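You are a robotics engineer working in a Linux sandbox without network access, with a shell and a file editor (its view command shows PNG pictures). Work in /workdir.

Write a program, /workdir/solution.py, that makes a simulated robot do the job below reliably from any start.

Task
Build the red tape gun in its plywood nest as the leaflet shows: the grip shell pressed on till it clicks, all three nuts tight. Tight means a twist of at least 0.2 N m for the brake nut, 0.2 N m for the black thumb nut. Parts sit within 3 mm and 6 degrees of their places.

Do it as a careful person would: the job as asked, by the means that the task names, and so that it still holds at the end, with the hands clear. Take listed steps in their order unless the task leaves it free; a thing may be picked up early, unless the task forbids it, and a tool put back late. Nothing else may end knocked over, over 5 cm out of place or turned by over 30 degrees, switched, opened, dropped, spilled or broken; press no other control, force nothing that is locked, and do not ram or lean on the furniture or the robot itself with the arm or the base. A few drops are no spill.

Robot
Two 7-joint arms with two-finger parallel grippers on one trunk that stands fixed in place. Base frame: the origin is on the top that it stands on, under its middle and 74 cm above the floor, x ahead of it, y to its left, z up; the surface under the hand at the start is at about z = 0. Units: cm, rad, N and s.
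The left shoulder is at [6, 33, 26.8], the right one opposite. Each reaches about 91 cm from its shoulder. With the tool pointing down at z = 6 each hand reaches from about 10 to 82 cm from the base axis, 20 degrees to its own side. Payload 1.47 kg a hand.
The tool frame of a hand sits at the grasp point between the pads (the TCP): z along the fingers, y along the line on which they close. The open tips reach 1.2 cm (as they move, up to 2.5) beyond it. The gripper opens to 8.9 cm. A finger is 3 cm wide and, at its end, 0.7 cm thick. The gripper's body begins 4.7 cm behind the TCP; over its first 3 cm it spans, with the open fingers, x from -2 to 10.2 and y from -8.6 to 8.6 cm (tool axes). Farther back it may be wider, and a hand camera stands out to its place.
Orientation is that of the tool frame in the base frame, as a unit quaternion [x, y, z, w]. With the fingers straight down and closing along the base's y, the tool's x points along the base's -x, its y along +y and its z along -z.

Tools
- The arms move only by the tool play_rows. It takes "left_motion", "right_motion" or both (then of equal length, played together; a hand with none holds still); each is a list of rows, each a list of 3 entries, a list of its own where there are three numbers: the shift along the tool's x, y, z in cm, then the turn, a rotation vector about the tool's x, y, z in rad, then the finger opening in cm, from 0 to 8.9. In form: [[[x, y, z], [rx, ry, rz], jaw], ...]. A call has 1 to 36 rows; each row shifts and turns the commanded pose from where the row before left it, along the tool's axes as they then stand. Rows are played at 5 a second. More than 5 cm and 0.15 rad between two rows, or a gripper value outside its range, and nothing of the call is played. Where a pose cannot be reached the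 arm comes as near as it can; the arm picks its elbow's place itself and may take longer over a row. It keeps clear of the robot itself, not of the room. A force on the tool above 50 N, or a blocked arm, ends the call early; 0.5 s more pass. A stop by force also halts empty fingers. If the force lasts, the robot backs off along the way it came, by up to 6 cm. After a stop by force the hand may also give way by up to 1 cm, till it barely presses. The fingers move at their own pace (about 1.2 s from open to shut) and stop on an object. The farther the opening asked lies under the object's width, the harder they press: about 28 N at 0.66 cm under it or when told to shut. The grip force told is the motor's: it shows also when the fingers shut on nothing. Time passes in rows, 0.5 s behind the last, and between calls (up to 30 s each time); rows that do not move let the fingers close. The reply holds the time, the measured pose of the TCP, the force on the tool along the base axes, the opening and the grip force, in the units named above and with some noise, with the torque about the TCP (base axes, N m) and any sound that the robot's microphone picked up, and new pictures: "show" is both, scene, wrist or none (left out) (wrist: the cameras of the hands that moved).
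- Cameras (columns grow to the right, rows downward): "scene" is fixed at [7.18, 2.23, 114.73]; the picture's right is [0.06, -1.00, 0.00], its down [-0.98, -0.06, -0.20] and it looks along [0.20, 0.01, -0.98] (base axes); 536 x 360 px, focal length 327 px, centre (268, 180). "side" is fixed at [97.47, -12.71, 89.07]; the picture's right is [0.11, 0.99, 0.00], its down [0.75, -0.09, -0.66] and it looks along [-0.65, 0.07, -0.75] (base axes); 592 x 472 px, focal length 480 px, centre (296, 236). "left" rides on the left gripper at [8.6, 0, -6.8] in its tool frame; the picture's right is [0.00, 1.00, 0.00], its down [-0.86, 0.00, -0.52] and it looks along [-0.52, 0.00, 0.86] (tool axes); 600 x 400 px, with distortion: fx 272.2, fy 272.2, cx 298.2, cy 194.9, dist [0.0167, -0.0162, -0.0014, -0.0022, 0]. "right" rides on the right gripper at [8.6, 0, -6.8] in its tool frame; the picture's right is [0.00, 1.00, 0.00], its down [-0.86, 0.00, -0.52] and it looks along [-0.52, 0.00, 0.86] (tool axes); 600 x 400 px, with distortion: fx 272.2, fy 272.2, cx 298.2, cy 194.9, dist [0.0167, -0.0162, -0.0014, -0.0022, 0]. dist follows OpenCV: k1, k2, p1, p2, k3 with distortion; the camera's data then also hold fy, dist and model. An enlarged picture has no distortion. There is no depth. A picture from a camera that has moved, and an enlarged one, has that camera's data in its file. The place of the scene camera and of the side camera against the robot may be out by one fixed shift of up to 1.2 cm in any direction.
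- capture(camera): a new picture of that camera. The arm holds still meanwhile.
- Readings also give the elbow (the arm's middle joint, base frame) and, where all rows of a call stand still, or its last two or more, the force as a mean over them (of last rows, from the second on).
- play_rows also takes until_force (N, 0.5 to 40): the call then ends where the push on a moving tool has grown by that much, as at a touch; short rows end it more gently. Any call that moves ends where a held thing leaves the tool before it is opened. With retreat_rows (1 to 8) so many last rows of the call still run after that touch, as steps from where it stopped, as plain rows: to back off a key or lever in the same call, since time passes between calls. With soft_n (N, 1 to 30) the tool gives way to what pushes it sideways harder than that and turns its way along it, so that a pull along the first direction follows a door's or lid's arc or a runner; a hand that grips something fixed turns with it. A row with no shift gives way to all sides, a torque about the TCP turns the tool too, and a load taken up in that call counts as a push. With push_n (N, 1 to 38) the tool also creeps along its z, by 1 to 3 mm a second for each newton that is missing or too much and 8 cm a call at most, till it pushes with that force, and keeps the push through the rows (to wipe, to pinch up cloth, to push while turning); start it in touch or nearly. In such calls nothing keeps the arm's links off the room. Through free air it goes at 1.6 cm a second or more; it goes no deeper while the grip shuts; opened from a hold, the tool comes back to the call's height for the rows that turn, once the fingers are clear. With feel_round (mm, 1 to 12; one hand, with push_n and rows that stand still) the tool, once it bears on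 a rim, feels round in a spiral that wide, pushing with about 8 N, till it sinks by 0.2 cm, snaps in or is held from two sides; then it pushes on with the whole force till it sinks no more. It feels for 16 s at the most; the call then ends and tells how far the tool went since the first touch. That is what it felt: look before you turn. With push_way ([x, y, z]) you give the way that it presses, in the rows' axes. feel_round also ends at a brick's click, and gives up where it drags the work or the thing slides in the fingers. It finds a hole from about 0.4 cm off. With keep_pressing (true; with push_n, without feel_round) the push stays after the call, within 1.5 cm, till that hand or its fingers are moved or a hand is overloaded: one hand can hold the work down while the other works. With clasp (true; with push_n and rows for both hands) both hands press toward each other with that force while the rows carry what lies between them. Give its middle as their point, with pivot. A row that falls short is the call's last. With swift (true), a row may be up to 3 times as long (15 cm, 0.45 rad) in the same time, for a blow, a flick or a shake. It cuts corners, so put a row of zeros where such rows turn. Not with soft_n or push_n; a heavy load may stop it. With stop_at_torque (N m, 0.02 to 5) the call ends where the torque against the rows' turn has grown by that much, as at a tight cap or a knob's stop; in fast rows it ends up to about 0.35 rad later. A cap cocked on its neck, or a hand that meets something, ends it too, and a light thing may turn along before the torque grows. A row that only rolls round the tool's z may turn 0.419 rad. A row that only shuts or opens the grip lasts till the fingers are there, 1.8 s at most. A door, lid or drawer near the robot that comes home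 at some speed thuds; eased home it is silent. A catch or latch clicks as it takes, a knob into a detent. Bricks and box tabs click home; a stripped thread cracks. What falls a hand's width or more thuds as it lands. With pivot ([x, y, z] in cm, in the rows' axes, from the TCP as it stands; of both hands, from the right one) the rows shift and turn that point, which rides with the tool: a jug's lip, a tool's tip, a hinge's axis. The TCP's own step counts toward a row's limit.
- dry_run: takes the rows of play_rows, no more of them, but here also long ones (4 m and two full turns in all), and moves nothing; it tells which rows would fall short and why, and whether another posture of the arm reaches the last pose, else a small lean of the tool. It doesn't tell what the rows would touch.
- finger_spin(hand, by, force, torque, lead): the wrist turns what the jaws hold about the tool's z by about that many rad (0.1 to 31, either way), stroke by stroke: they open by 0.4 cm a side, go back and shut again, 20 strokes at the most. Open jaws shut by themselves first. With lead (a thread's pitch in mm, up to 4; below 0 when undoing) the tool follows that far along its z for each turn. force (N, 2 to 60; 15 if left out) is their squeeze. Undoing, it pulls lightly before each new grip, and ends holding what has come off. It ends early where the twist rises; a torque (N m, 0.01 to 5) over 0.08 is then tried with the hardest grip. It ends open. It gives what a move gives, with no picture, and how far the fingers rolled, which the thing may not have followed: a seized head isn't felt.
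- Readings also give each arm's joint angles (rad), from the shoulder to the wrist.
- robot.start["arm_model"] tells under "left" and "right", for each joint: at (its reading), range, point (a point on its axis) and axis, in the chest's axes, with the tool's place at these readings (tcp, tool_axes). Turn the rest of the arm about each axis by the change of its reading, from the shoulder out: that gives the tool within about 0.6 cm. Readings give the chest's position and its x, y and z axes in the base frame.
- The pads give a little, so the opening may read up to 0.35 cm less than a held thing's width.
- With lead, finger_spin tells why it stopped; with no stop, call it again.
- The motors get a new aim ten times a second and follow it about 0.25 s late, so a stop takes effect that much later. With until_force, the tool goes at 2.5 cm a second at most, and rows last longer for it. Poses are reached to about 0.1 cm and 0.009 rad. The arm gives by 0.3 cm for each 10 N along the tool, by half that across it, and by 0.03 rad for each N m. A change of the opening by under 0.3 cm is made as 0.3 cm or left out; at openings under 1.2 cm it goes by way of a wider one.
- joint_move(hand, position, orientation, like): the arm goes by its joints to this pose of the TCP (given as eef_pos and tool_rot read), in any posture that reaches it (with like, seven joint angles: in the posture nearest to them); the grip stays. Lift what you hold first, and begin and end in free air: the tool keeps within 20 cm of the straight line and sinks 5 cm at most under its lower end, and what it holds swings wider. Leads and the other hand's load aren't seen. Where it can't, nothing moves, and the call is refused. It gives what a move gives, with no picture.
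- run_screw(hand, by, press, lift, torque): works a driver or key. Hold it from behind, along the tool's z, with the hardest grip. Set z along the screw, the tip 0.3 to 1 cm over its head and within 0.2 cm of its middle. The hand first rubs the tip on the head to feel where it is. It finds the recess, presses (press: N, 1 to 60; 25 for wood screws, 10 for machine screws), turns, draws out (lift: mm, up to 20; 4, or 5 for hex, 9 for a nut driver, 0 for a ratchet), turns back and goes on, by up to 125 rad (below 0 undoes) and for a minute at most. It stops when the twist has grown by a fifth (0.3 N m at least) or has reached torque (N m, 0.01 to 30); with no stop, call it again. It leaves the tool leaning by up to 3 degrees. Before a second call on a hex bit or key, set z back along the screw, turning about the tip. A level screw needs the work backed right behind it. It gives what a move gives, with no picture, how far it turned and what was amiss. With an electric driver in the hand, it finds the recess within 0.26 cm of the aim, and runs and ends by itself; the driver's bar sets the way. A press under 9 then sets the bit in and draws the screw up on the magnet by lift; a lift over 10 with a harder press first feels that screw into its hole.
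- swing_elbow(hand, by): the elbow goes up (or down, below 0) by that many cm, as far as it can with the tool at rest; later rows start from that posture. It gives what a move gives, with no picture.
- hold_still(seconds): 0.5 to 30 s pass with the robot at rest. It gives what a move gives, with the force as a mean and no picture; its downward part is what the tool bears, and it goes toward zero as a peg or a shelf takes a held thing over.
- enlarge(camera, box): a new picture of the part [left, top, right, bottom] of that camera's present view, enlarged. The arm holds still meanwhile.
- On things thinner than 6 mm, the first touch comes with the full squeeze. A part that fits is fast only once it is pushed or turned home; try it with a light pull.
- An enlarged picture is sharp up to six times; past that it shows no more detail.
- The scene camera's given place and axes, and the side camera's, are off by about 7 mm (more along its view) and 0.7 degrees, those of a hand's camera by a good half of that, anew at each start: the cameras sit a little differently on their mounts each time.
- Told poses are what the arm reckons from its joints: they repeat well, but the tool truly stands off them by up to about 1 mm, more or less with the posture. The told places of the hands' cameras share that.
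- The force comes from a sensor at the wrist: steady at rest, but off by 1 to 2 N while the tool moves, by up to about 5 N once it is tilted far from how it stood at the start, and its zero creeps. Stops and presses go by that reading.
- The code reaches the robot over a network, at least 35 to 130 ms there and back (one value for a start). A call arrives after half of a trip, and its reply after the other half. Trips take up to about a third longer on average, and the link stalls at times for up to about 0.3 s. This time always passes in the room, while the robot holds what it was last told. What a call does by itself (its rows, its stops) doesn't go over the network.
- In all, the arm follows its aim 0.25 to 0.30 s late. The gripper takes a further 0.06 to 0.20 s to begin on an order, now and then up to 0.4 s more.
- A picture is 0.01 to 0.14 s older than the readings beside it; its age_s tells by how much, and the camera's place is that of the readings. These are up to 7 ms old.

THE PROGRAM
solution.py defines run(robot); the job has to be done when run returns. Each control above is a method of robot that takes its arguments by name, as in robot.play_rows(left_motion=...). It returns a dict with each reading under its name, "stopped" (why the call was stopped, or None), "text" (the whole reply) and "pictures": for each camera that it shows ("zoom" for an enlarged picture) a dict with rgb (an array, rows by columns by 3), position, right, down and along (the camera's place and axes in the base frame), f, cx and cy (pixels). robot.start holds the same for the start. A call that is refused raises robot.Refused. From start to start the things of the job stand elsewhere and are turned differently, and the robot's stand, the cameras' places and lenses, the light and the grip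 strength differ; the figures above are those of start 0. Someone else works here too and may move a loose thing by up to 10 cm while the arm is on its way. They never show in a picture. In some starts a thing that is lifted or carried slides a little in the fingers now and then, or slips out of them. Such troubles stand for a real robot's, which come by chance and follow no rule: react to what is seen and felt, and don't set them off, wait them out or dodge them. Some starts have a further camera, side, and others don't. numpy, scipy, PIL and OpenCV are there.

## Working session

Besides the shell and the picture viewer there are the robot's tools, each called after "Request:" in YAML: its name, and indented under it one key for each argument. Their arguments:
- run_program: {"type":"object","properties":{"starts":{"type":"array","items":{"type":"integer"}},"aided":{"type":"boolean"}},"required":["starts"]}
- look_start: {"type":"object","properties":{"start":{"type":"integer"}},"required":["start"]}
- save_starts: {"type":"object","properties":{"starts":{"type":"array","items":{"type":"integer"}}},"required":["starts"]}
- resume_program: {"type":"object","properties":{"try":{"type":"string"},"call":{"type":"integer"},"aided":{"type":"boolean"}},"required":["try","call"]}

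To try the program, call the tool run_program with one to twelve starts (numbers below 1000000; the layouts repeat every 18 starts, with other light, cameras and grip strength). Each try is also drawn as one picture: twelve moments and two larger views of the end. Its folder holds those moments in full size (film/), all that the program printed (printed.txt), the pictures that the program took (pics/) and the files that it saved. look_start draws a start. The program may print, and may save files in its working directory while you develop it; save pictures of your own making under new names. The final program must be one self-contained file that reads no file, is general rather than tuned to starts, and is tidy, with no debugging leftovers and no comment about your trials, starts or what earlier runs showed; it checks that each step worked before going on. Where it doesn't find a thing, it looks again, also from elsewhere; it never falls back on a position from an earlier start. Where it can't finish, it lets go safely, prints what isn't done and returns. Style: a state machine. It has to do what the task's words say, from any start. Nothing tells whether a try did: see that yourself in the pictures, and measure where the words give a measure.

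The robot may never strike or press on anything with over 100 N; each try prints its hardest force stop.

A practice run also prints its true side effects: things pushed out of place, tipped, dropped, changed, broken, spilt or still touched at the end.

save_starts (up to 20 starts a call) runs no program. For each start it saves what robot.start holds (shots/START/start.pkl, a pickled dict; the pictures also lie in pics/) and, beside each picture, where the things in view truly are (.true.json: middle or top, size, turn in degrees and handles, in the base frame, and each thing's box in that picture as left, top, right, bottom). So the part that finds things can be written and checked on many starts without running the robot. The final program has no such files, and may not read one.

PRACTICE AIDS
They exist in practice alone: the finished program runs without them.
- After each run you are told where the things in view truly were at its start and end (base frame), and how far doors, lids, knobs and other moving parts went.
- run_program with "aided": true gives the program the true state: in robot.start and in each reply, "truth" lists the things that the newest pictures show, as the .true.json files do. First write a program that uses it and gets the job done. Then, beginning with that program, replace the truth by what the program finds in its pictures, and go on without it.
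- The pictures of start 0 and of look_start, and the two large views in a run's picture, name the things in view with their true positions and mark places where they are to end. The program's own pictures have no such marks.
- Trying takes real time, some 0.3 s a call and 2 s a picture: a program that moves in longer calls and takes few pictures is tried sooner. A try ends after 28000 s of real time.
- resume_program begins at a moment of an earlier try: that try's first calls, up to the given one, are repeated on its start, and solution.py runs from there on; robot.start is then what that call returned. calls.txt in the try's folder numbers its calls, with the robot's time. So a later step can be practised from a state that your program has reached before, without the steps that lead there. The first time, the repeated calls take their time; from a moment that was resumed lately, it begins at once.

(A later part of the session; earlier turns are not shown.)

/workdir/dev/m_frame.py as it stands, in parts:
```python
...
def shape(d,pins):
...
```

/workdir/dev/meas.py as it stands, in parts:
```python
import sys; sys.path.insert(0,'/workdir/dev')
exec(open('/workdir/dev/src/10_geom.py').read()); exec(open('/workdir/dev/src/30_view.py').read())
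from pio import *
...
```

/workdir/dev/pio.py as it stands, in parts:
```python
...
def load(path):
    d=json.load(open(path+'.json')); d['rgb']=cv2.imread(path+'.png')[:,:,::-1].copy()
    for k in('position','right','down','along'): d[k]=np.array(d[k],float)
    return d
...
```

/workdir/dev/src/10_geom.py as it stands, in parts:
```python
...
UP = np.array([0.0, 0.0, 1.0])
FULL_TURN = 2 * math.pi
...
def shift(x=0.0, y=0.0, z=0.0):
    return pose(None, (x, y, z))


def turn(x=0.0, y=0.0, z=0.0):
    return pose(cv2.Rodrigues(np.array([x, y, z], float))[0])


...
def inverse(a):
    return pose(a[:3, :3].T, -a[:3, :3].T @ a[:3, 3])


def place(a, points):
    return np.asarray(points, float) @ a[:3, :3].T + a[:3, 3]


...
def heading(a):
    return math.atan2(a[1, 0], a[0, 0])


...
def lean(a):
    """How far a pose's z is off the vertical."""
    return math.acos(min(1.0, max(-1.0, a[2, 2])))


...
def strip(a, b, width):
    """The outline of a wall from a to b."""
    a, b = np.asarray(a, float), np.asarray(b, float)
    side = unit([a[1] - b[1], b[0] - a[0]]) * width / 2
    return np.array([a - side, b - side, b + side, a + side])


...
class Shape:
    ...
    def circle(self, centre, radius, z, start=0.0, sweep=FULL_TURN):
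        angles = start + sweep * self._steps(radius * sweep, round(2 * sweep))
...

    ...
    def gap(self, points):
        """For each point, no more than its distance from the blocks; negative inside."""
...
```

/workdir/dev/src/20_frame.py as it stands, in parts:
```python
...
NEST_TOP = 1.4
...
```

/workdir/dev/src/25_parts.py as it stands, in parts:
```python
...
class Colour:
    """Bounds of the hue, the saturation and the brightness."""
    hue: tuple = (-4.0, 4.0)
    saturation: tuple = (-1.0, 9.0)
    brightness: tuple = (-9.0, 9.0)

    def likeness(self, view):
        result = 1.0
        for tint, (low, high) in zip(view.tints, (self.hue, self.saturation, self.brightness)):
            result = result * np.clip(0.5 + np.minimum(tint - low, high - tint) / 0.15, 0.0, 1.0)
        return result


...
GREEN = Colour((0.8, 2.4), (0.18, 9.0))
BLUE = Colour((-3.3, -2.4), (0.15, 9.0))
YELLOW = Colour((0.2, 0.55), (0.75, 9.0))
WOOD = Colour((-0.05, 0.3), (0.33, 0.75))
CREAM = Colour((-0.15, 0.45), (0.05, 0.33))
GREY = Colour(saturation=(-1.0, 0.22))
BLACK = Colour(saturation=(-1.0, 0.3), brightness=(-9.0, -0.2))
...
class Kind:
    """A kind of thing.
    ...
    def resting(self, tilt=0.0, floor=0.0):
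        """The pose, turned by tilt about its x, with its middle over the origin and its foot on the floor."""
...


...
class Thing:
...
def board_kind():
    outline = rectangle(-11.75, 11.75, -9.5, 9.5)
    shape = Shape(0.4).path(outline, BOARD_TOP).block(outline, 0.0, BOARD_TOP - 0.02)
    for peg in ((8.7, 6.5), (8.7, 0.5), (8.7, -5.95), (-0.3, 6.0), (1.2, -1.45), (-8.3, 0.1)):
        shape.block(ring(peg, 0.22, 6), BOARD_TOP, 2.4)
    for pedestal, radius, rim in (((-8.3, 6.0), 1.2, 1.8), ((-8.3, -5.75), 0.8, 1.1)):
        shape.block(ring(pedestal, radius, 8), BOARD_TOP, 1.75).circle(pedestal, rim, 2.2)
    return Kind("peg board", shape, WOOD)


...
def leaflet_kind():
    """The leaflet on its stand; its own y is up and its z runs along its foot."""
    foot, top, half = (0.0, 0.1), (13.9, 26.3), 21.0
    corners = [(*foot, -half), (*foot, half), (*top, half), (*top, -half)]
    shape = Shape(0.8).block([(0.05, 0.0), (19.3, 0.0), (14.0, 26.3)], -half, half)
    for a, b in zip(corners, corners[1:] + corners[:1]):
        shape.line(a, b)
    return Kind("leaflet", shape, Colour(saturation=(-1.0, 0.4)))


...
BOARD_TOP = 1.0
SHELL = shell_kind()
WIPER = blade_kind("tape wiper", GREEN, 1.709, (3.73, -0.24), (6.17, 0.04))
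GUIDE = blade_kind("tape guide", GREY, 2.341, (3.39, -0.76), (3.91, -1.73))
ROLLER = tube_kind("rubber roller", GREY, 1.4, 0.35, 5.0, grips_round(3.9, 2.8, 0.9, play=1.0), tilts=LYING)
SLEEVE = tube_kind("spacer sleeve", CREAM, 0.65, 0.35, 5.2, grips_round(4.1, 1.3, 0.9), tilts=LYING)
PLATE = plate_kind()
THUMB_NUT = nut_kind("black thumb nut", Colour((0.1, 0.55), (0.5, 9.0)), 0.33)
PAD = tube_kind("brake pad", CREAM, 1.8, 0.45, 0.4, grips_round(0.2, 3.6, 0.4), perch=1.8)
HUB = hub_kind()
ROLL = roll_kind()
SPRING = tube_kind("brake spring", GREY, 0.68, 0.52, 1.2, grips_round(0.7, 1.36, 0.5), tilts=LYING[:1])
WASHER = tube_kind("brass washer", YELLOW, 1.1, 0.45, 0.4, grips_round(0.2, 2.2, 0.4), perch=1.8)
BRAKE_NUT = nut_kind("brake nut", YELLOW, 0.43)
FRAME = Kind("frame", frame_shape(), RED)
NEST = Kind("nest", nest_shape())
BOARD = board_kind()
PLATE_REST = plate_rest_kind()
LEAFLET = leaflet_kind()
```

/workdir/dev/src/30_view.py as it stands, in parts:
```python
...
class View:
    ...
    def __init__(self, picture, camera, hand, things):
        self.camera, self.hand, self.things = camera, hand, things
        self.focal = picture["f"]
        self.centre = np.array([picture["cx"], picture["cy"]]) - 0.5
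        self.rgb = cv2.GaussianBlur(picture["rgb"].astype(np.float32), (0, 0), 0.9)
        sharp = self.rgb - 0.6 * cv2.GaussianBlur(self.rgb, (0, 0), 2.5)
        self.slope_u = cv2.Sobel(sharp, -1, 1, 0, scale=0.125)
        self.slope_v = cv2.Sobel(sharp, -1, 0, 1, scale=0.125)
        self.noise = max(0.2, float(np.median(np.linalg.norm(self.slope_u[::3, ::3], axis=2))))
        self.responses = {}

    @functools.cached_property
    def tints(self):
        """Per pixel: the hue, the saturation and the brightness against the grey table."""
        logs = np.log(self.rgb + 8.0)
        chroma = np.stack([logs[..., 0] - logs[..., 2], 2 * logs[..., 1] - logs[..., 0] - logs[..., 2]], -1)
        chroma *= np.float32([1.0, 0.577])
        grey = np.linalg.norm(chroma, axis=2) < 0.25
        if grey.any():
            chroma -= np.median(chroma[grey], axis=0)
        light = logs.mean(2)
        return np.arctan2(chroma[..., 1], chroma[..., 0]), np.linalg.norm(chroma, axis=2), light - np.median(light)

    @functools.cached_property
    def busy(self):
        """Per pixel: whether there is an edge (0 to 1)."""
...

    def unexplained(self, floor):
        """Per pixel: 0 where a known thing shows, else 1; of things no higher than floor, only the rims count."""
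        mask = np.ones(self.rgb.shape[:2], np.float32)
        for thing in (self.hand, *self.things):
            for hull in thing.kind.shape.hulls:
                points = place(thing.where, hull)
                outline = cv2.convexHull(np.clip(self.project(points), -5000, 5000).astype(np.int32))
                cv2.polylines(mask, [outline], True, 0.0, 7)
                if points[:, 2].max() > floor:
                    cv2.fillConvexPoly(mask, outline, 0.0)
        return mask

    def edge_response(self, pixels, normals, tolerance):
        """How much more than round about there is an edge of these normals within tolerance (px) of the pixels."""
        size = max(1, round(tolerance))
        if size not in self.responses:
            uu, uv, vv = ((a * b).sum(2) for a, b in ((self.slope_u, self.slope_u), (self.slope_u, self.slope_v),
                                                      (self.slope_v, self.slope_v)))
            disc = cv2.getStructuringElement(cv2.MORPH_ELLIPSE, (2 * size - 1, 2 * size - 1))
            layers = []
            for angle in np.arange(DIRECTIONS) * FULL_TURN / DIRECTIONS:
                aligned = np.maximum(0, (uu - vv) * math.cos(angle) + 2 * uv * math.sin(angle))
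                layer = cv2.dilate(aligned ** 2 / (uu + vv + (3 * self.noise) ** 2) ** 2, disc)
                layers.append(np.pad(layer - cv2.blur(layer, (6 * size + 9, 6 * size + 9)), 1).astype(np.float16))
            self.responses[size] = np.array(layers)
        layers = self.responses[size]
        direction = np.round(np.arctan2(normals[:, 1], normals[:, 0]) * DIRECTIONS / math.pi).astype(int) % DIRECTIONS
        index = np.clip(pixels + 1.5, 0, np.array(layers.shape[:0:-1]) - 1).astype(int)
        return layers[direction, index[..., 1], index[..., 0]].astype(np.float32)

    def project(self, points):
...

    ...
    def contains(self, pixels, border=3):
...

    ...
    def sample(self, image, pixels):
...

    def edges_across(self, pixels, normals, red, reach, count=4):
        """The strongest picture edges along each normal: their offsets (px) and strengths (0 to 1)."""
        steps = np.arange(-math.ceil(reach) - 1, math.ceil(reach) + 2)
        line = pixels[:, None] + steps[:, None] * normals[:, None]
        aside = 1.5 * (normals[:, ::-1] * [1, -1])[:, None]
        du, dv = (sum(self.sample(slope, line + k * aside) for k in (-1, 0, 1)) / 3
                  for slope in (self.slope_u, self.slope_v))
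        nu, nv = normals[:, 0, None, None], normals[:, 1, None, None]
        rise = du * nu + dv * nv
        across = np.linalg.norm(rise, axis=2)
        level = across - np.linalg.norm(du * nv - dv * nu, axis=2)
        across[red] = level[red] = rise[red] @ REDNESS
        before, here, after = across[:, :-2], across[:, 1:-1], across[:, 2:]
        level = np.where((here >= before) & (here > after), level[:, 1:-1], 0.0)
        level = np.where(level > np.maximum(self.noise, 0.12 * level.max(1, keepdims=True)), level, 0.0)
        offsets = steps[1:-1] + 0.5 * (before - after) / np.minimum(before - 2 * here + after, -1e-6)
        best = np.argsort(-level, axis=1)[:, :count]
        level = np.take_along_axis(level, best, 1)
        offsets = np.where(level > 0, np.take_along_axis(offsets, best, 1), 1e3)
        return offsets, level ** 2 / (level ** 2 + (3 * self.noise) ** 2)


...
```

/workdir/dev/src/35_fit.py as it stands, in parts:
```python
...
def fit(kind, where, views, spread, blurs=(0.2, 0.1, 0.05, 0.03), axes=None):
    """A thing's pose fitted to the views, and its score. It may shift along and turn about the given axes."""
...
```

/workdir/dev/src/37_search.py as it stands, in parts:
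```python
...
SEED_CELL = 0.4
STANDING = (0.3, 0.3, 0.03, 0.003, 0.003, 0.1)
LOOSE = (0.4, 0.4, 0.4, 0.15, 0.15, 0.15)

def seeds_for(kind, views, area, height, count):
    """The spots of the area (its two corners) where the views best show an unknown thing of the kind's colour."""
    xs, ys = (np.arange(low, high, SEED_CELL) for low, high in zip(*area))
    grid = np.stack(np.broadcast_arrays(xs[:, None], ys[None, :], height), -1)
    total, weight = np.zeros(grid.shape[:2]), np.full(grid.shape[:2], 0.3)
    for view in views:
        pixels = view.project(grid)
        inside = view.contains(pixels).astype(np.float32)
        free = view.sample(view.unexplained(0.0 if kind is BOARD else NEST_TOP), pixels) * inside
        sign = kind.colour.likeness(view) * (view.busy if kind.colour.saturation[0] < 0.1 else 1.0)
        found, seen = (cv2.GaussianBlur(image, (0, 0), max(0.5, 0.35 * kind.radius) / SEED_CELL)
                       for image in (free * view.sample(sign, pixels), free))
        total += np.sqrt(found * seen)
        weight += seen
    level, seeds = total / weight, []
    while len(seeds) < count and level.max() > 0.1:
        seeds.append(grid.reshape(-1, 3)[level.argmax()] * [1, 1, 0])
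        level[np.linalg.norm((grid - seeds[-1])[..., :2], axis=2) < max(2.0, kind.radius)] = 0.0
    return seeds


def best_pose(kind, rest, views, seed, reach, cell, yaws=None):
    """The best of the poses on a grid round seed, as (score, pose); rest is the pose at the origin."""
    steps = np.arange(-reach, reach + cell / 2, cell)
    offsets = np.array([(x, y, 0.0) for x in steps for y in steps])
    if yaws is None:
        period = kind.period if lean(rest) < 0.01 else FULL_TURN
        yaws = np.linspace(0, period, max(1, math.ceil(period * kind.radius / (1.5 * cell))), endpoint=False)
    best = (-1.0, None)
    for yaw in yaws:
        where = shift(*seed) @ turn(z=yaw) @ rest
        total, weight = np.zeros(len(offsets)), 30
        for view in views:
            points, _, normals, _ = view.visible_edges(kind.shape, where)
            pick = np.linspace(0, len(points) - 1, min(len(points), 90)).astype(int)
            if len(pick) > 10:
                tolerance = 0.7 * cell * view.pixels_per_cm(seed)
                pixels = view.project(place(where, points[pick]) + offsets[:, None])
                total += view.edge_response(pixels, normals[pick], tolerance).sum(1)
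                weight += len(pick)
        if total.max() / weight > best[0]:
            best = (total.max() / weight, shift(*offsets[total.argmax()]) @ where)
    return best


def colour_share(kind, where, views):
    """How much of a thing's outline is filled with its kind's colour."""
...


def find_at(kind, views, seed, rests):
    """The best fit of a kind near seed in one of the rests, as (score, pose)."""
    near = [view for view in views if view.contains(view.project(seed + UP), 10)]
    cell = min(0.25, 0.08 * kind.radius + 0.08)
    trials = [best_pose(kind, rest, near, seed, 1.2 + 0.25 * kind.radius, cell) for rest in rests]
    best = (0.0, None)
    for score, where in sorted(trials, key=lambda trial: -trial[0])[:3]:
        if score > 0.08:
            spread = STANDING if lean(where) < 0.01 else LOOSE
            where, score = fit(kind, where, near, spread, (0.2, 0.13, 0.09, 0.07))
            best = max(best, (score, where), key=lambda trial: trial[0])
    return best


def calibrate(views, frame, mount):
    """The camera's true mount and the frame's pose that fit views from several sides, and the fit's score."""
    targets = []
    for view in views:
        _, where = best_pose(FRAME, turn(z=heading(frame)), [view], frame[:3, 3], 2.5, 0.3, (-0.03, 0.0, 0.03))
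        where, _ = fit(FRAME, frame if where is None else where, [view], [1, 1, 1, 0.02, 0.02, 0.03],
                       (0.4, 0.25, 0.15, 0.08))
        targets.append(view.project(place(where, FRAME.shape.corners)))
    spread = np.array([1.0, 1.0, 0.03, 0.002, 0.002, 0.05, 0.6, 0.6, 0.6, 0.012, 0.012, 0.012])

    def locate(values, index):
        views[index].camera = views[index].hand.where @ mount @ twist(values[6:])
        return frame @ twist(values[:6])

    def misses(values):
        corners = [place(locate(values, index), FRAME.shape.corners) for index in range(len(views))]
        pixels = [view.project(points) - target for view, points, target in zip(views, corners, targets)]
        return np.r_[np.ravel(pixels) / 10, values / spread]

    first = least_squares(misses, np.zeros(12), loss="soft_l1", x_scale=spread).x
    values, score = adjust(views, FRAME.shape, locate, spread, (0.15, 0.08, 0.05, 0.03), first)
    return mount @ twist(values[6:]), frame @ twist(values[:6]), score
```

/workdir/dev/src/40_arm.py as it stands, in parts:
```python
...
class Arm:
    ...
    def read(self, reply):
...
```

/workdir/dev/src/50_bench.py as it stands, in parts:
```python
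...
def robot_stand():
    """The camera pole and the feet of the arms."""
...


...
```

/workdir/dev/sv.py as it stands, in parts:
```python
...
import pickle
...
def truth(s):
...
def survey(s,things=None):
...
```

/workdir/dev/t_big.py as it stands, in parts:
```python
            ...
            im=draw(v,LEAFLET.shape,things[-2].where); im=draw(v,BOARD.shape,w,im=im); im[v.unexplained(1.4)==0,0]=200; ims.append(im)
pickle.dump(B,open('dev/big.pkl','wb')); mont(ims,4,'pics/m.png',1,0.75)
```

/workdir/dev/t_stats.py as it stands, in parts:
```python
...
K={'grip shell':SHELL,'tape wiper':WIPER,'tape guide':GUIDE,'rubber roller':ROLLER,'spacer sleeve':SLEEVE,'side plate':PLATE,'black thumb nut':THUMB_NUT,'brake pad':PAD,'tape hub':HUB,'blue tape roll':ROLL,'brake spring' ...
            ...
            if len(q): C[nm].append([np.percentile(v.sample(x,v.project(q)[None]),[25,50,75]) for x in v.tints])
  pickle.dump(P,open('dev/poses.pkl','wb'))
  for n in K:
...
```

```bash
cd /workdir && cat > dev/t_parts.py <<'E'
exec(open('/workdir/dev/t_stats.py').read().split("if __name__")[0])
import sys
B=pickle.load(open('dev/big.pkl','rb'))
ORDER=[PLATE,ROLL,HUB,WIPER,PAD,WASHER,BRAKE_NUT,THUMB_NUT,THUMB_NUT,SHELL,SLEEVE,SLEEVE,ROLLER,GUIDE,SPRING]
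NAME={v:k for k,v in K.items()}
nv=int(sys.argv[1])
for s in map(int,sys.argv[2:]):
    things=robot_stand(); V,fr=survey(s,things); V=V[:nv]; b=B[s][1]
    if abs(heading(b))>2: b=b@turn(z=math.pi)
    board=Thing(BOARD,b); nest=Thing(NEST,fr); things+=[Thing(FRAME,fr),nest,Thing(LEAFLET,B[s][0]),board]
    fc=place(fr,(5,6.8,0)); T=truth(s); area=((-6,fc[1]-49),(70,fc[1]+49))
    for k in ORDER:
        t0=time.time(); res=[]
        seeds=seeds_for(k,V,area,k.middle[2]+k.perch+0.3,5)
        def floors(seed):
            out={0.0}
            for th,top in((board,BOARD_TOP),(nest,NEST_TOP)):
                g=th.kind.shape.gap(place(inverse(th.where),[seed+0.5*UP]))[0]
                if g<2.0: out.add(top)
            return sorted(out|{k.perch})
        for lying in (0,1):
            for i,seed in enumerate(seeds[:3 if lying else 5]):
                rests=[k.resting(t,f) for f in floors(seed) for t in (k.tilts if lying else (0,))]
                sc,w=find_at(k,V,seed,rests)
                if w is not None: res.append((sc,colour_share(k,w,V),w,i,lying))
            if res and max(r[0] for r in res)>0.42: break
        res.sort(key=lambda r:-r[0])
        def ok(w): return min([np.linalg.norm(place(w,k.middle)-t['centre']) for t in T if t['name']==NAME[k]]+[99])<1.0
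        if res: things.append(Thing(k,res[0][2]))
        if res and k is PLATE: things.append(Thing(PLATE_REST,shift(z=-1.2)@res[0][2]))
        good=[r for r in res if ok(r[2])]; bad=[r for r in res if not ok(r[2])]
        f=lambda r:f'{r[0]:.2f}/c{r[1]:.2f}/#{r[3]}{"L"*r[4]}'
        print(s,f'{k.name:16s}','OK ' if res and ok(res[0][2]) else 'BAD',[f(r) for r in good[:1]],'false',[f(r)+str(r[2][:2,3].round(0)) for r in bad[:1]],round(time.time()-t0,1),flush=True)
E
(OMP_NUM_THREADS=1 python dev/t_parts.py 18 0 6 3 5 7 8 > /tmp/a.txt 2>&1 &  OMP_NUM_THREADS=1 python dev/t_parts.py 18 9 10 13 14 16 > /tmp/b.txt 2>&1; wait); cat /tmp/a.txt /tmp/b.txt > /tmp/c.txt; grep -v ' OK ' /tmp/c.txt; python - <<'E'
import re,collections
R=collections.defaultdict(list)
for l in open('/tmp/c.txt'):
    m=re.match(r"(\d+) (.{16}) (OK |BAD) \[(.*?)\] false \[(.*)\] ([\d.]+)",l)
    if m: R[m[2]].append((m[4].strip("'"),m[5].strip("'").split('[')[0],float(m[6])))
for k,v in R.items(): print(k,'min true',sorted(x[0] for x in v)[:2],'minc',min([x[0].split('/')[1] for x in v if x[0]]),'max false',sorted(x[1] for x in v)[-2:],'t',round(sum(x[2] for x in v)/len(v),1))
E
```

```text
0 tape roll        BAD [] false [] 0.3
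0 black thumb nut  BAD [] false ['0.26/c0.59/#2L[44. 25.]'] 2.6
0 black thumb nut  BAD [] false [] 2.2
0 rubber roller    BAD [] false ['0.19/c1.00/#0L[ 23. -10.]'] 3.1
0 tape guide       BAD [] false ['0.21/c0.88/#0L[ 18. -50.]'] 16.1
6 tape roll        BAD [] false [] 0.4
6 black thumb nut  BAD [] false ['0.32/c0.56/#2L[ 28. -17.]'] 2.3
6 black thumb nut  BAD [] false ['0.26/c0.75/#0L[ 29. -19.]'] 2.5
6 rubber roller    BAD [] false ['0.39/c1.00/#0L[11. 30.]'] 2.9
6 tape guide       BAD [] false ['0.26/c0.87/#1L[ 21. -19.]'] 21.7
6 brake spring     BAD [] false ['0.37/c0.12/#1[ 21. -18.]'] 1.4
3 tape roll        BAD [] false [] 0.2
3 brake pad        BAD [] false ['0.26/c0.90/#2[53.  7.]'] 0.6
3 brake nut        BAD ['0.38/c0.88/#4'] false ['0.44/c0.36/#2[ 55. -42.]'] 0.7
3 black thumb nut  BAD [] false ['0.40/c0.94/#0[ 38. -37.]'] 2.4
3 black thumb nut  BAD [] false ['0.19/c0.68/#1L[32. 15.]'] 2.7
3 tape guide       BAD ['0.29/c1.00/#0'] false ['0.33/c1.00/#1L[4. 1.]'] 20.7
5 tape roll        BAD [] false [] 0.3
5 black thumb nut  BAD [] false ['0.35/c0.54/#2L[30. 21.]'] 2.7
5 black thumb nut  BAD [] false ['0.27/c0.37/#0L[29. 17.]'] 2.6
7 tape roll        BAD [] false [] 0.3
7 black thumb nut  BAD [] false ['0.24/c0.58/#2L[39. 48.]'] 2.8
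7 black thumb nut  BAD [] false ['0.17/c0.62/#2L[20. 43.]'] 2.7
7 rubber roller    BAD [] false ['0.41/c1.00/#0L[  1. -35.]'] 3.7
8 tape roll        BAD [] false ['0.20/c0.23/#0[ 0. 13.]'] 0.3
8 brake nut        BAD ['0.49/c0.89/#0'] false ['0.51/c0.38/#2[16. -3.]'] 0.5
8 black thumb nut  BAD [] false ['0.48/c0.94/#0[38. 17.]'] 0.5
8 black thumb nut  BAD [] false ['0.26/c0.58/#1L[41. 67.]'] 2.2
8 rubber roller    BAD [] false ['0.47/c1.00/#2L[67. 21.]'] 1.7
9 tape roll        BAD [] false [] 0.3
9 black thumb nut  BAD [] false ['0.20/c0.59/#2L[29.  7.]'] 2.9
9 spacer sleeve    BAD [] false ['0.54/c0.65/#0[21. 21.]'] 0.3
9 brake spring     BAD [] false ['0.37/c0.90/#0L[  8. -21.]'] 1.1
10 tape roll        BAD [] false [] 0.3
10 brake nut        BAD ['0.44/c0.91/#0'] false ['0.49/c0.40/#2[16. -4.]'] 0.7
10 black thumb nut  BAD ['0.44/c0.49/#1'] false ['0.45/c0.96/#0[ 25. -19.]'] 0.7
10 tape guide       BAD ['0.33/c0.91/#0'] false ['0.50/c1.00/#1L[-1. 31.]'] 22.0
13 side plate       BAD ['0.63/c0.98/#1'] false ['0.70/c0.00/#3[ 30. -13.]'] 22.5
13 tape roll        BAD [] false [] 0.3
13 brake nut        BAD ['0.39/c0.94/#3'] false ['0.46/c0.26/#1[ 34. -26.]'] 0.4
13 black thumb nut  BAD [] false ['0.40/c0.99/#0[ 63. -43.]'] 2.4
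13 black thumb nut  BAD [] false ['0.19/c0.63/#2L[30.  6.]'] 2.9
13 rubber roller    BAD [] false ['0.29/c1.00/#1L[-3. 32.]'] 1.9
14 tape roll        BAD [] false [] 0.3
14 brake nut        BAD ['0.48/c0.94/#3'] false ['0.49/c0.36/#2[ 13. -15.]'] 0.5
14 black thumb nut  BAD [] false ['0.46/c0.98/#0[48. 15.]'] 0.6
14 black thumb nut  BAD [] false [] 2.8
16 tape roll        BAD [] false ['0.17/c0.19/#1[  5. -15.]'] 0.4
16 black thumb nut  BAD [] false ['0.39/c0.27/#1L[23. 40.]'] 3.3
16 black thumb nut  BAD [] false ['0.39/c0.27/#1L[23. 40.]'] 2.9
16 tape guide       BAD [] false ['0.35/c0.64/#0L[67. 36.]'] 15.5
side plate       min true ['0.58/c0.98/#1', '0.62/c0.98/#1'] minc c0.97 max false ['0.59/c0.00/#2', '0.70/c0.00/#3'] t 23.7Traceback (most recent call last):
  File "<stdin>", line 6, in <module>
ValueError: min() iterable argument is empty
```

```bash
cd /workdir && cat > dev/t_seed.py <<'E'
exec(open('/workdir/dev/t_stats.py').read().split("if __name__")[0])
B=pickle.load(open('dev/big.pkl','rb')); P=pickle.load(open('dev/poses.pkl','rb'))
src=open('/workdir/dev/src/37_search.py').read().replace("    level, seeds = total / weight, []\n","    level, seeds = total / weight, []; global LV; LV=level.copy()\n"); exec(src)
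ims=[]
for s in (0,6,7,8,10,13):
    things=robot_stand(); V,fr=survey(s,things); b=B[s][1]
    things+=[Thing(FRAME,fr),Thing(NEST,fr),Thing(LEAFLET,B[s][0]),Thing(BOARD,b)]
    things+=[Thing(K[n],w) for n,w in P[s] if K[n] not in(ROLLER,GUIDE,SPRING)]
    fc=place(fr,(5,6.8,0)); area=((-6,fc[1]-49),(70,fc[1]+49))
    sd=seeds_for(ROLLER,V,area,2.5,8)
    im=cv2.cvtColor(np.clip(LV*500,0,255).astype(np.uint8),cv2.COLOR_GRAY2BGR); im=cv2.resize(im,None,fx=2.4,fy=2.4)
    f=lambda p:(int((p[1]-area[0][1])*6),int((p[0]-area[0][0])*6))
    for i,p in enumerate(sd): cv2.putText(im,str(i),f(p),0,.5,(0,255,255),1)
    for n,w in P[s]:
        if K[n] in(ROLLER,GUIDE,SPRING): cv2.circle(im,f(place(w,K[n].middle)),14,(0,0,255),1)
    ims.append(im[:455,:585])
cv2.imwrite('pics/m.png',np.vstack([np.hstack(ims[:3]),np.hstack(ims[3:])]))
E
python dev/t_seed.py
```

```text
(no output)
```

View /workdir/pics/m.png

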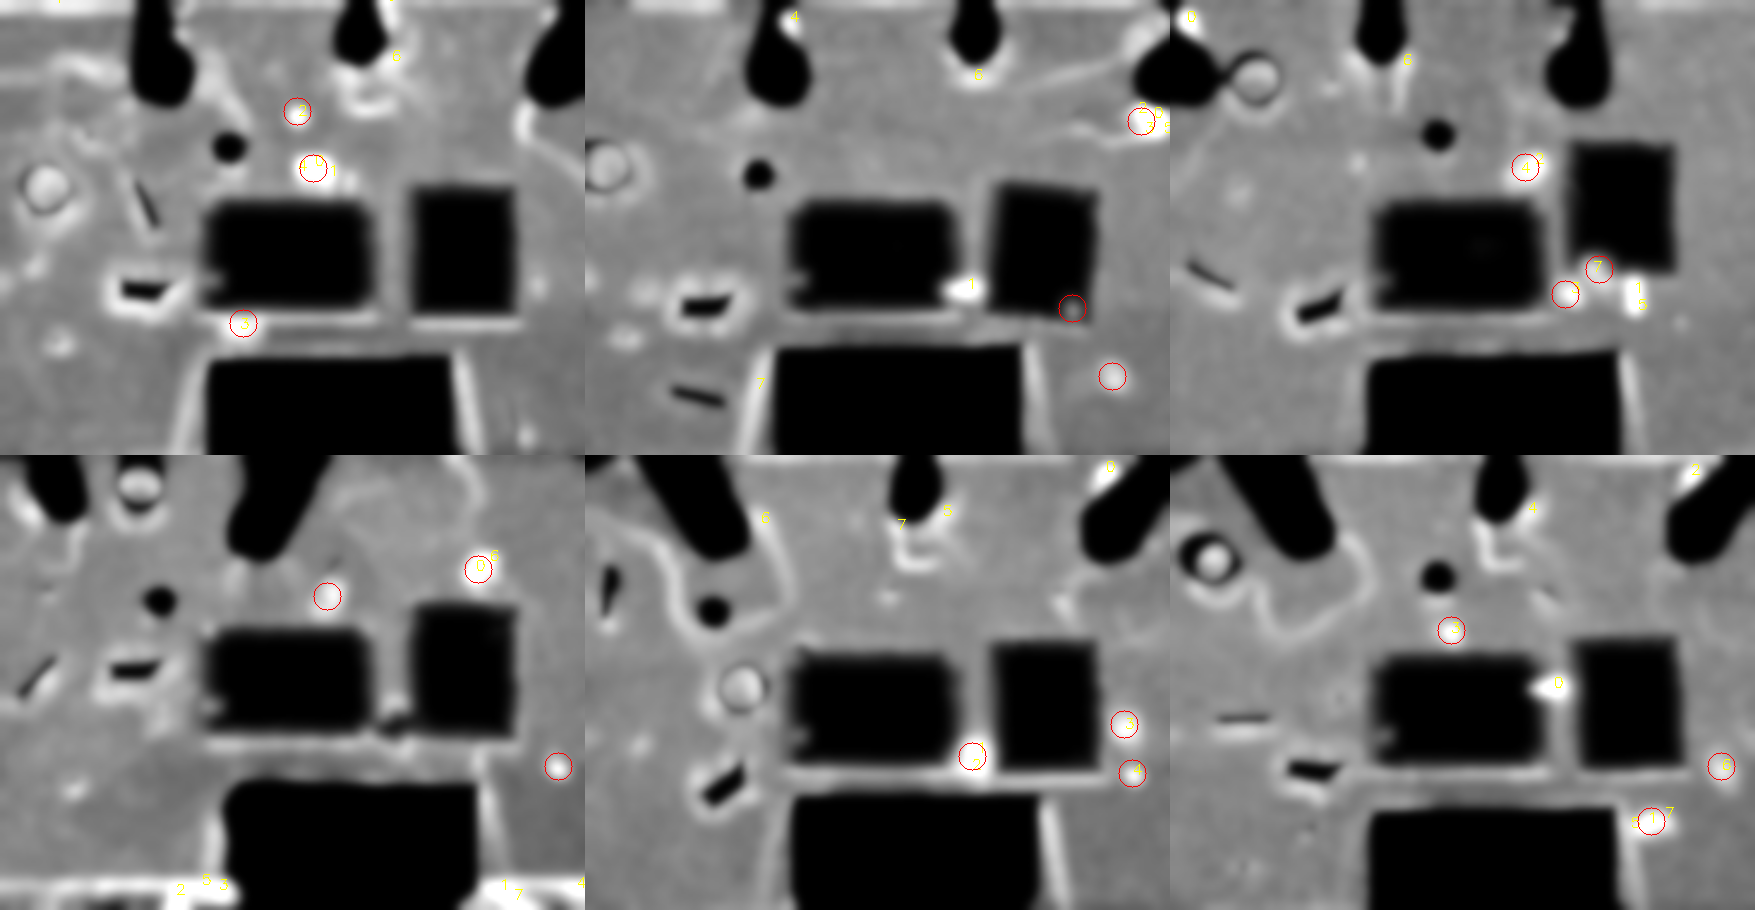

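```bash
cd /workdir && python - <<'E'
p='/workdir/dev/src/37_search.py'; s=open(p).read()
a=s.index('def seeds_for'); b=s.index('def best_pose')
s=s[:a]+'''def seeds_for(kind, views, area, count):
    """The spots of the area (its two corners) where the views best show an unknown thing of the kind's colour.

    A thing has edges in several directions, unlike a shadow's border or the rim of the table.
    """
    xs, ys = (np.arange(low, high, SEED_CELL) for low, high in zip(*area))
    grid = np.stack(np.broadcast_arrays(xs[:, None], ys[None, :], kind.perch + kind.middle[2] + 0.3), -1)
    total, weight = np.zeros(grid.shape[:2]), np.full(grid.shape[:2], 0.3)
    spread = max(0.6, 0.45 * kind.radius) / SEED_CELL
    for view in views:
        pixels = view.project(grid)
        inside = view.contains(pixels)
        if inside.any():
            free = view.unexplained(0.0 if kind is BOARD else NEST_TOP)
            layers = np.dstack([np.ones_like(free), kind.colour.likeness(view), *view.edge_field]) * free[..., None]
            layers = view.sample(cv2.blur(layers, (5, 5)), pixels) * inside[..., None]
            seen, colour, edges, cosine, sine = cv2.GaussianBlur(layers, (0, 0), spread).transpose(2, 0, 1)
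            total += np.sqrt(colour * np.maximum(0.0, edges - np.hypot(cosine, sine) - 0.03 * seen))
            weight += seen
    level, seeds = total / weight, []
    while len(seeds) < count and level.max() > 0.02:
        seeds.append(grid.reshape(-1, 3)[level.argmax()] * [1, 1, 0])
        level[np.linalg.norm((grid - seeds[-1])[..., :2], axis=2) < max(2.2, kind.radius)] = 0.0
    return seeds


'''+s[b:]
a=s.index('def find_at'); b=s.index('def calibrate')
s=s[:a]+'''def find_at(kind, views, seed, rests):
    """The best fit of a kind near seed in one of the rests, as (score, pose)."""
    near = [view for view in views if view.contains(view.project(seed + UP), 10)]
    cell = 0.05 * kind.radius + 0.11
    trials = [best_pose(kind, rest, near, seed, 1.0 + 0.6 * kind.radius, cell) for rest in rests]
    best = (0.0, None)
    for score, where in sorted(trials, key=lambda trial: -trial[0])[:3]:
        if score > 0.1:
            spread = STANDING if lean(where) < 0.01 else LOOSE
            where, score = fit(kind, where, near, spread, (cell, 0.6 * cell, 0.09, 0.07))
            low, high = kind.colour.share
            if score > best[0] and low <= colour_share(kind, where, near) <= high:
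                best = (score, where)
    return best


'''+s[b:]
open(p,'w').write(s)
p='/workdir/dev/src/30_view.py'; s=open(p).read()
a=s.index('    @functools.cached_property\n    def busy'); b=s.index('    def unexplained')
s=s[:a]+'''    @functools.cached_property
    def edge_field(self):
        """Per pixel: an edge's strength (0 to 1), and that times the cosine and sine of twice its direction."""
        uu, uv, vv = ((a * b).sum(2) for a, b in itertools.combinations_with_replacement(self.slopes, 2))
        return np.array([uu + vv, uu - vv, 2 * uv]) / (uu + vv + (3 * self.noise) ** 2)

'''+s[b:]
a=s.index('            uu, uv, vv = ((a * b).sum(2) for a, b in ((self.slope_u'); b=s.index('            disc = ')
s=s[:a]+"            _, cosine, sine = self.edge_field\n"+s[b:]
s=s.replace('''                aligned = np.maximum(0, (uu - vv) * math.cos(angle) + 2 * uv * math.sin(angle))
                layer = cv2.dilate(aligned ** 2 / (uu + vv + (3 * self.noise) ** 2) ** 2, disc)
''','''                layer = cv2.dilate(np.maximum(0, cosine * math.cos(angle) + sine * math.sin(angle)) ** 2, disc)
''')
s=s.replace('''        self.slope_u = cv2.Sobel(sharp, -1, 1, 0, scale=0.125)
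        self.slope_v = cv2.Sobel(sharp, -1, 0, 1, scale=0.125)
''','''        self.slopes = (cv2.Sobel(sharp, -1, 1, 0, scale=0.125), cv2.Sobel(sharp, -1, 0, 1, scale=0.125))
''').replace("self.slope_u[::3, ::3]","self.slopes[0][::3, ::3]").replace('''        du, dv = (sum(self.sample(slope, line + k * aside) for k in (-1, 0, 1)) / 3
                  for slope in (self.slope_u, self.slope_v))''','''        du, dv = (sum(self.sample(slope, line + k * aside) for k in (-1, 0, 1)) / 3 for slope in self.slopes)''')
s=s.replace("return np.arctan2(chroma[..., 1], chroma[..., 0]), np.linalg.norm(chroma, axis=2), light - np.median(light)","hue = (np.arctan2(chroma[..., 1], chroma[..., 0]) + 1.5) % FULL_TURN - 1.5\n        return hue, np.linalg.norm(chroma, axis=2), light - np.median(light)")
open(p,'w').write(s)
p='/workdir/dev/src/25_parts.py'; s=open(p).read()
s=s.replace('''    """Bounds of the hue, the saturation and the brightness."""
    hue: tuple = (-4.0, 4.0)
''','''    """Bounds of the hue, the saturation, the brightness, and the share of a thing that has this colour."""
    hue: tuple = (-9.0, 9.0)
''').replace('''    brightness: tuple = (-9.0, 9.0)
''','''    brightness: tuple = (-9.0, 9.0)
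    share: tuple = (0.4, 1.0)
''')
s=s.replace("BLUE = Colour((-3.3, -2.4), (0.15, 9.0))","BLUE = Colour((2.8, 3.9), (0.15, 9.0), share=(0.1, 1.0))").replace("YELLOW = Colour((0.2, 0.55), (0.75, 9.0))","YELLOW = Colour((0.2, 0.55), (0.75, 9.0), share=(0.62, 1.0))\nBRASS_CORE = Colour((0.2, 0.55), (0.7, 9.0), share=(0.04, 0.6))")
s=s.replace("GREY = Colour(saturation=(-1.0, 0.22))","ANY_COLOUR = Colour()").replace(", GREY,",", ANY_COLOUR,").replace("Colour((0.1, 0.55), (0.5, 9.0)), 0.33","BRASS_CORE, 0.33")
s=s.replace("CREAM = Colour((-0.15, 0.45), (0.05, 0.33))","CREAM = Colour((-0.15, 0.45), (0.05, 0.33), share=(0.3, 1.0))")
s=s.replace('Kind("leaflet", shape, Colour(saturation=(-1.0, 0.4)))','Kind("leaflet", shape)')
s=s.replace('Kind("peg board", shape, WOOD)','Kind("peg board", shape, WOOD, math.pi)')
open(p,'w').write(s)
p='/workdir/dev/t_parts.py'; s=open(p).read()
s=s.replace("seeds=seeds_for(k,V,area,k.middle[2]+k.perch+0.3,5)","seeds=([place(b,(-8.3,y,0)) for y in(6,-5.75)] if k in(PAD,WASHER) else [])+seeds_for(k,V,area,8)").replace("seeds[:3 if lying else 5]","seeds[:3 if lying else 8]")
s=s.replace("if w is not None: res","if w is not None and min(th.kind.shape.gap(place(inverse(th.where),[place(w,k.middle)]))[0] for th in things)>0: res").replace(">0.42: break",">0.33: break")
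open(p,'w').write(s)
E
cat > dev/t_sum.py <<'E'
import re,collections
R=collections.defaultdict(list)
for l in open('/tmp/c.txt'):
    m=re.match(r"(\d+) (.{16}) (OK |BAD) \[(.*?)\] false \[(.*)\] ([\d.]+)",l)
    if not m or m[3]=='BAD': print(l.rstrip())
    if m: R[m[2]].append((m[4].strip("'"),m[5].strip("'").split('[')[0],float(m[6])))
for k,v in R.items(): print(k,'true',sorted(x[0] for x in v if x[0])[:2],'minc',min([x[0].split('/')[1] for x in v if x[0]]+['z']),'worst seed',max([x[0].split('/')[2] for x in v if x[0]]+['']),'false',sorted(x[1] for x in v)[-2:],'t',round(sum(x[2] for x in v)/len(v),1))
E
(OMP_NUM_THREADS=1 python dev/t_parts.py 18 0 6 3 5 7 8 > /tmp/a.txt 2>&1 &  OMP_NUM_THREADS=1 python dev/t_parts.py 18 9 10 13 14 16 > /tmp/b.txt 2>&1; wait); cat /tmp/a.txt /tmp/b.txt > /tmp/c.txt; python dev/t_sum.py
```

```text
6 rubber roller    BAD [] false ['0.42/c1.00/#2L[11. 30.]'] 5.4
6 tape guide       BAD [] false ['0.27/c1.00/#1L[46.  0.]'] 69.5
6 brake spring     BAD [] false ['0.25/c1.00/#4[ -2. -31.]'] 2.1
5 brass washer     BAD [] false ['0.32/c0.91/#6[ 45. -57.]'] 0.6
9 spacer sleeve    BAD [] false ['0.54/c0.65/#2[21. 21.]'] 0.4
14 brass washer     BAD [] false ['0.31/c0.93/#7[48. 16.]'] 0.7
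side plate       true ['0.63/c0.98/#2', '0.64/c0.99/#0'] minc c0.97 worst seed #3 false ['0.39/c0.99/#4', '0.39/c0.99/#6'] t 18.6
tape roll        true ['0.54/c0.59/#0', '0.54/c0.62/#0'] minc c0.48 worst seed #6 false ['', '0.20/c0.23/#4'] t 0.6
tape hub         true ['0.40/c1.00/#0', '0.45/c0.97/#0'] minc c0.95 worst seed #7 false ['', '0.20/c0.90/#5'] t 0.6
tape wiper       true ['0.41/c0.99/#0L', '0.54/c0.98/#1'] minc c0.73 worst seed #5 false ['0.40/c0.60/#4', '0.41/c0.68/#2'] t 15.5
brake pad        true ['0.49/c0.96/#2', '0.56/c0.96/#2'] minc c0.95 worst seed #3 false ['0.20/c0.39/#7', '0.21/c0.34/#6'] t 0.7
brass washer     true ['0.48/c0.81/#5', '0.48/c0.90/#5'] minc c0.81 worst seed #5 false ['0.35/c0.96/#2', '0.36/c0.96/#2'] t 0.8
brake nut        true ['0.37/c0.89/#3', '0.38/c0.94/#3'] minc c0.89 worst seed #6 false ['', ''] t 0.8
black thumb nut  true ['0.43/c0.31/#0', '0.44/c0.38/#0'] minc c0.17 worst seed #7 false ['0.26/c0.46/#6', '0.28/c0.41/#7'] t 0.8
grip shell       true ['0.49/c1.00/#2', '0.50/c0.99/#0'] minc c0.87 worst seed #2 false ['0.32/c0.81/#7', '0.36/c1.00/#5'] t 2.8
spacer sleeve    true ['0.43/c0.91/#7', '0.44/c0.67/#0'] minc c0.63 worst seed #7 false ['0.54/c0.65/#2', '0.54/c0.65/#2'] t 1.7
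rubber roller    true ['0.36/c1.00/#1', '0.48/c1.00/#4'] minc c1.00 worst seed #6 false ['0.29/c1.00/#0', '0.42/c1.00/#2L'] t 1.0
tape guide       true ['0.31/c1.00/#2', '0.36/c1.00/#3'] minc c1.00 worst seed #5 false ['0.27/c1.00/#1L', '0.28/c1.00/#1L'] t 20.6
brake spring     true ['0.35/c1.00/#0', '0.43/c1.00/#0'] minc c1.00 worst seed #1 false ['0.32/c1.00/#3', '0.37/c1.00/#1'] t 0.8
```

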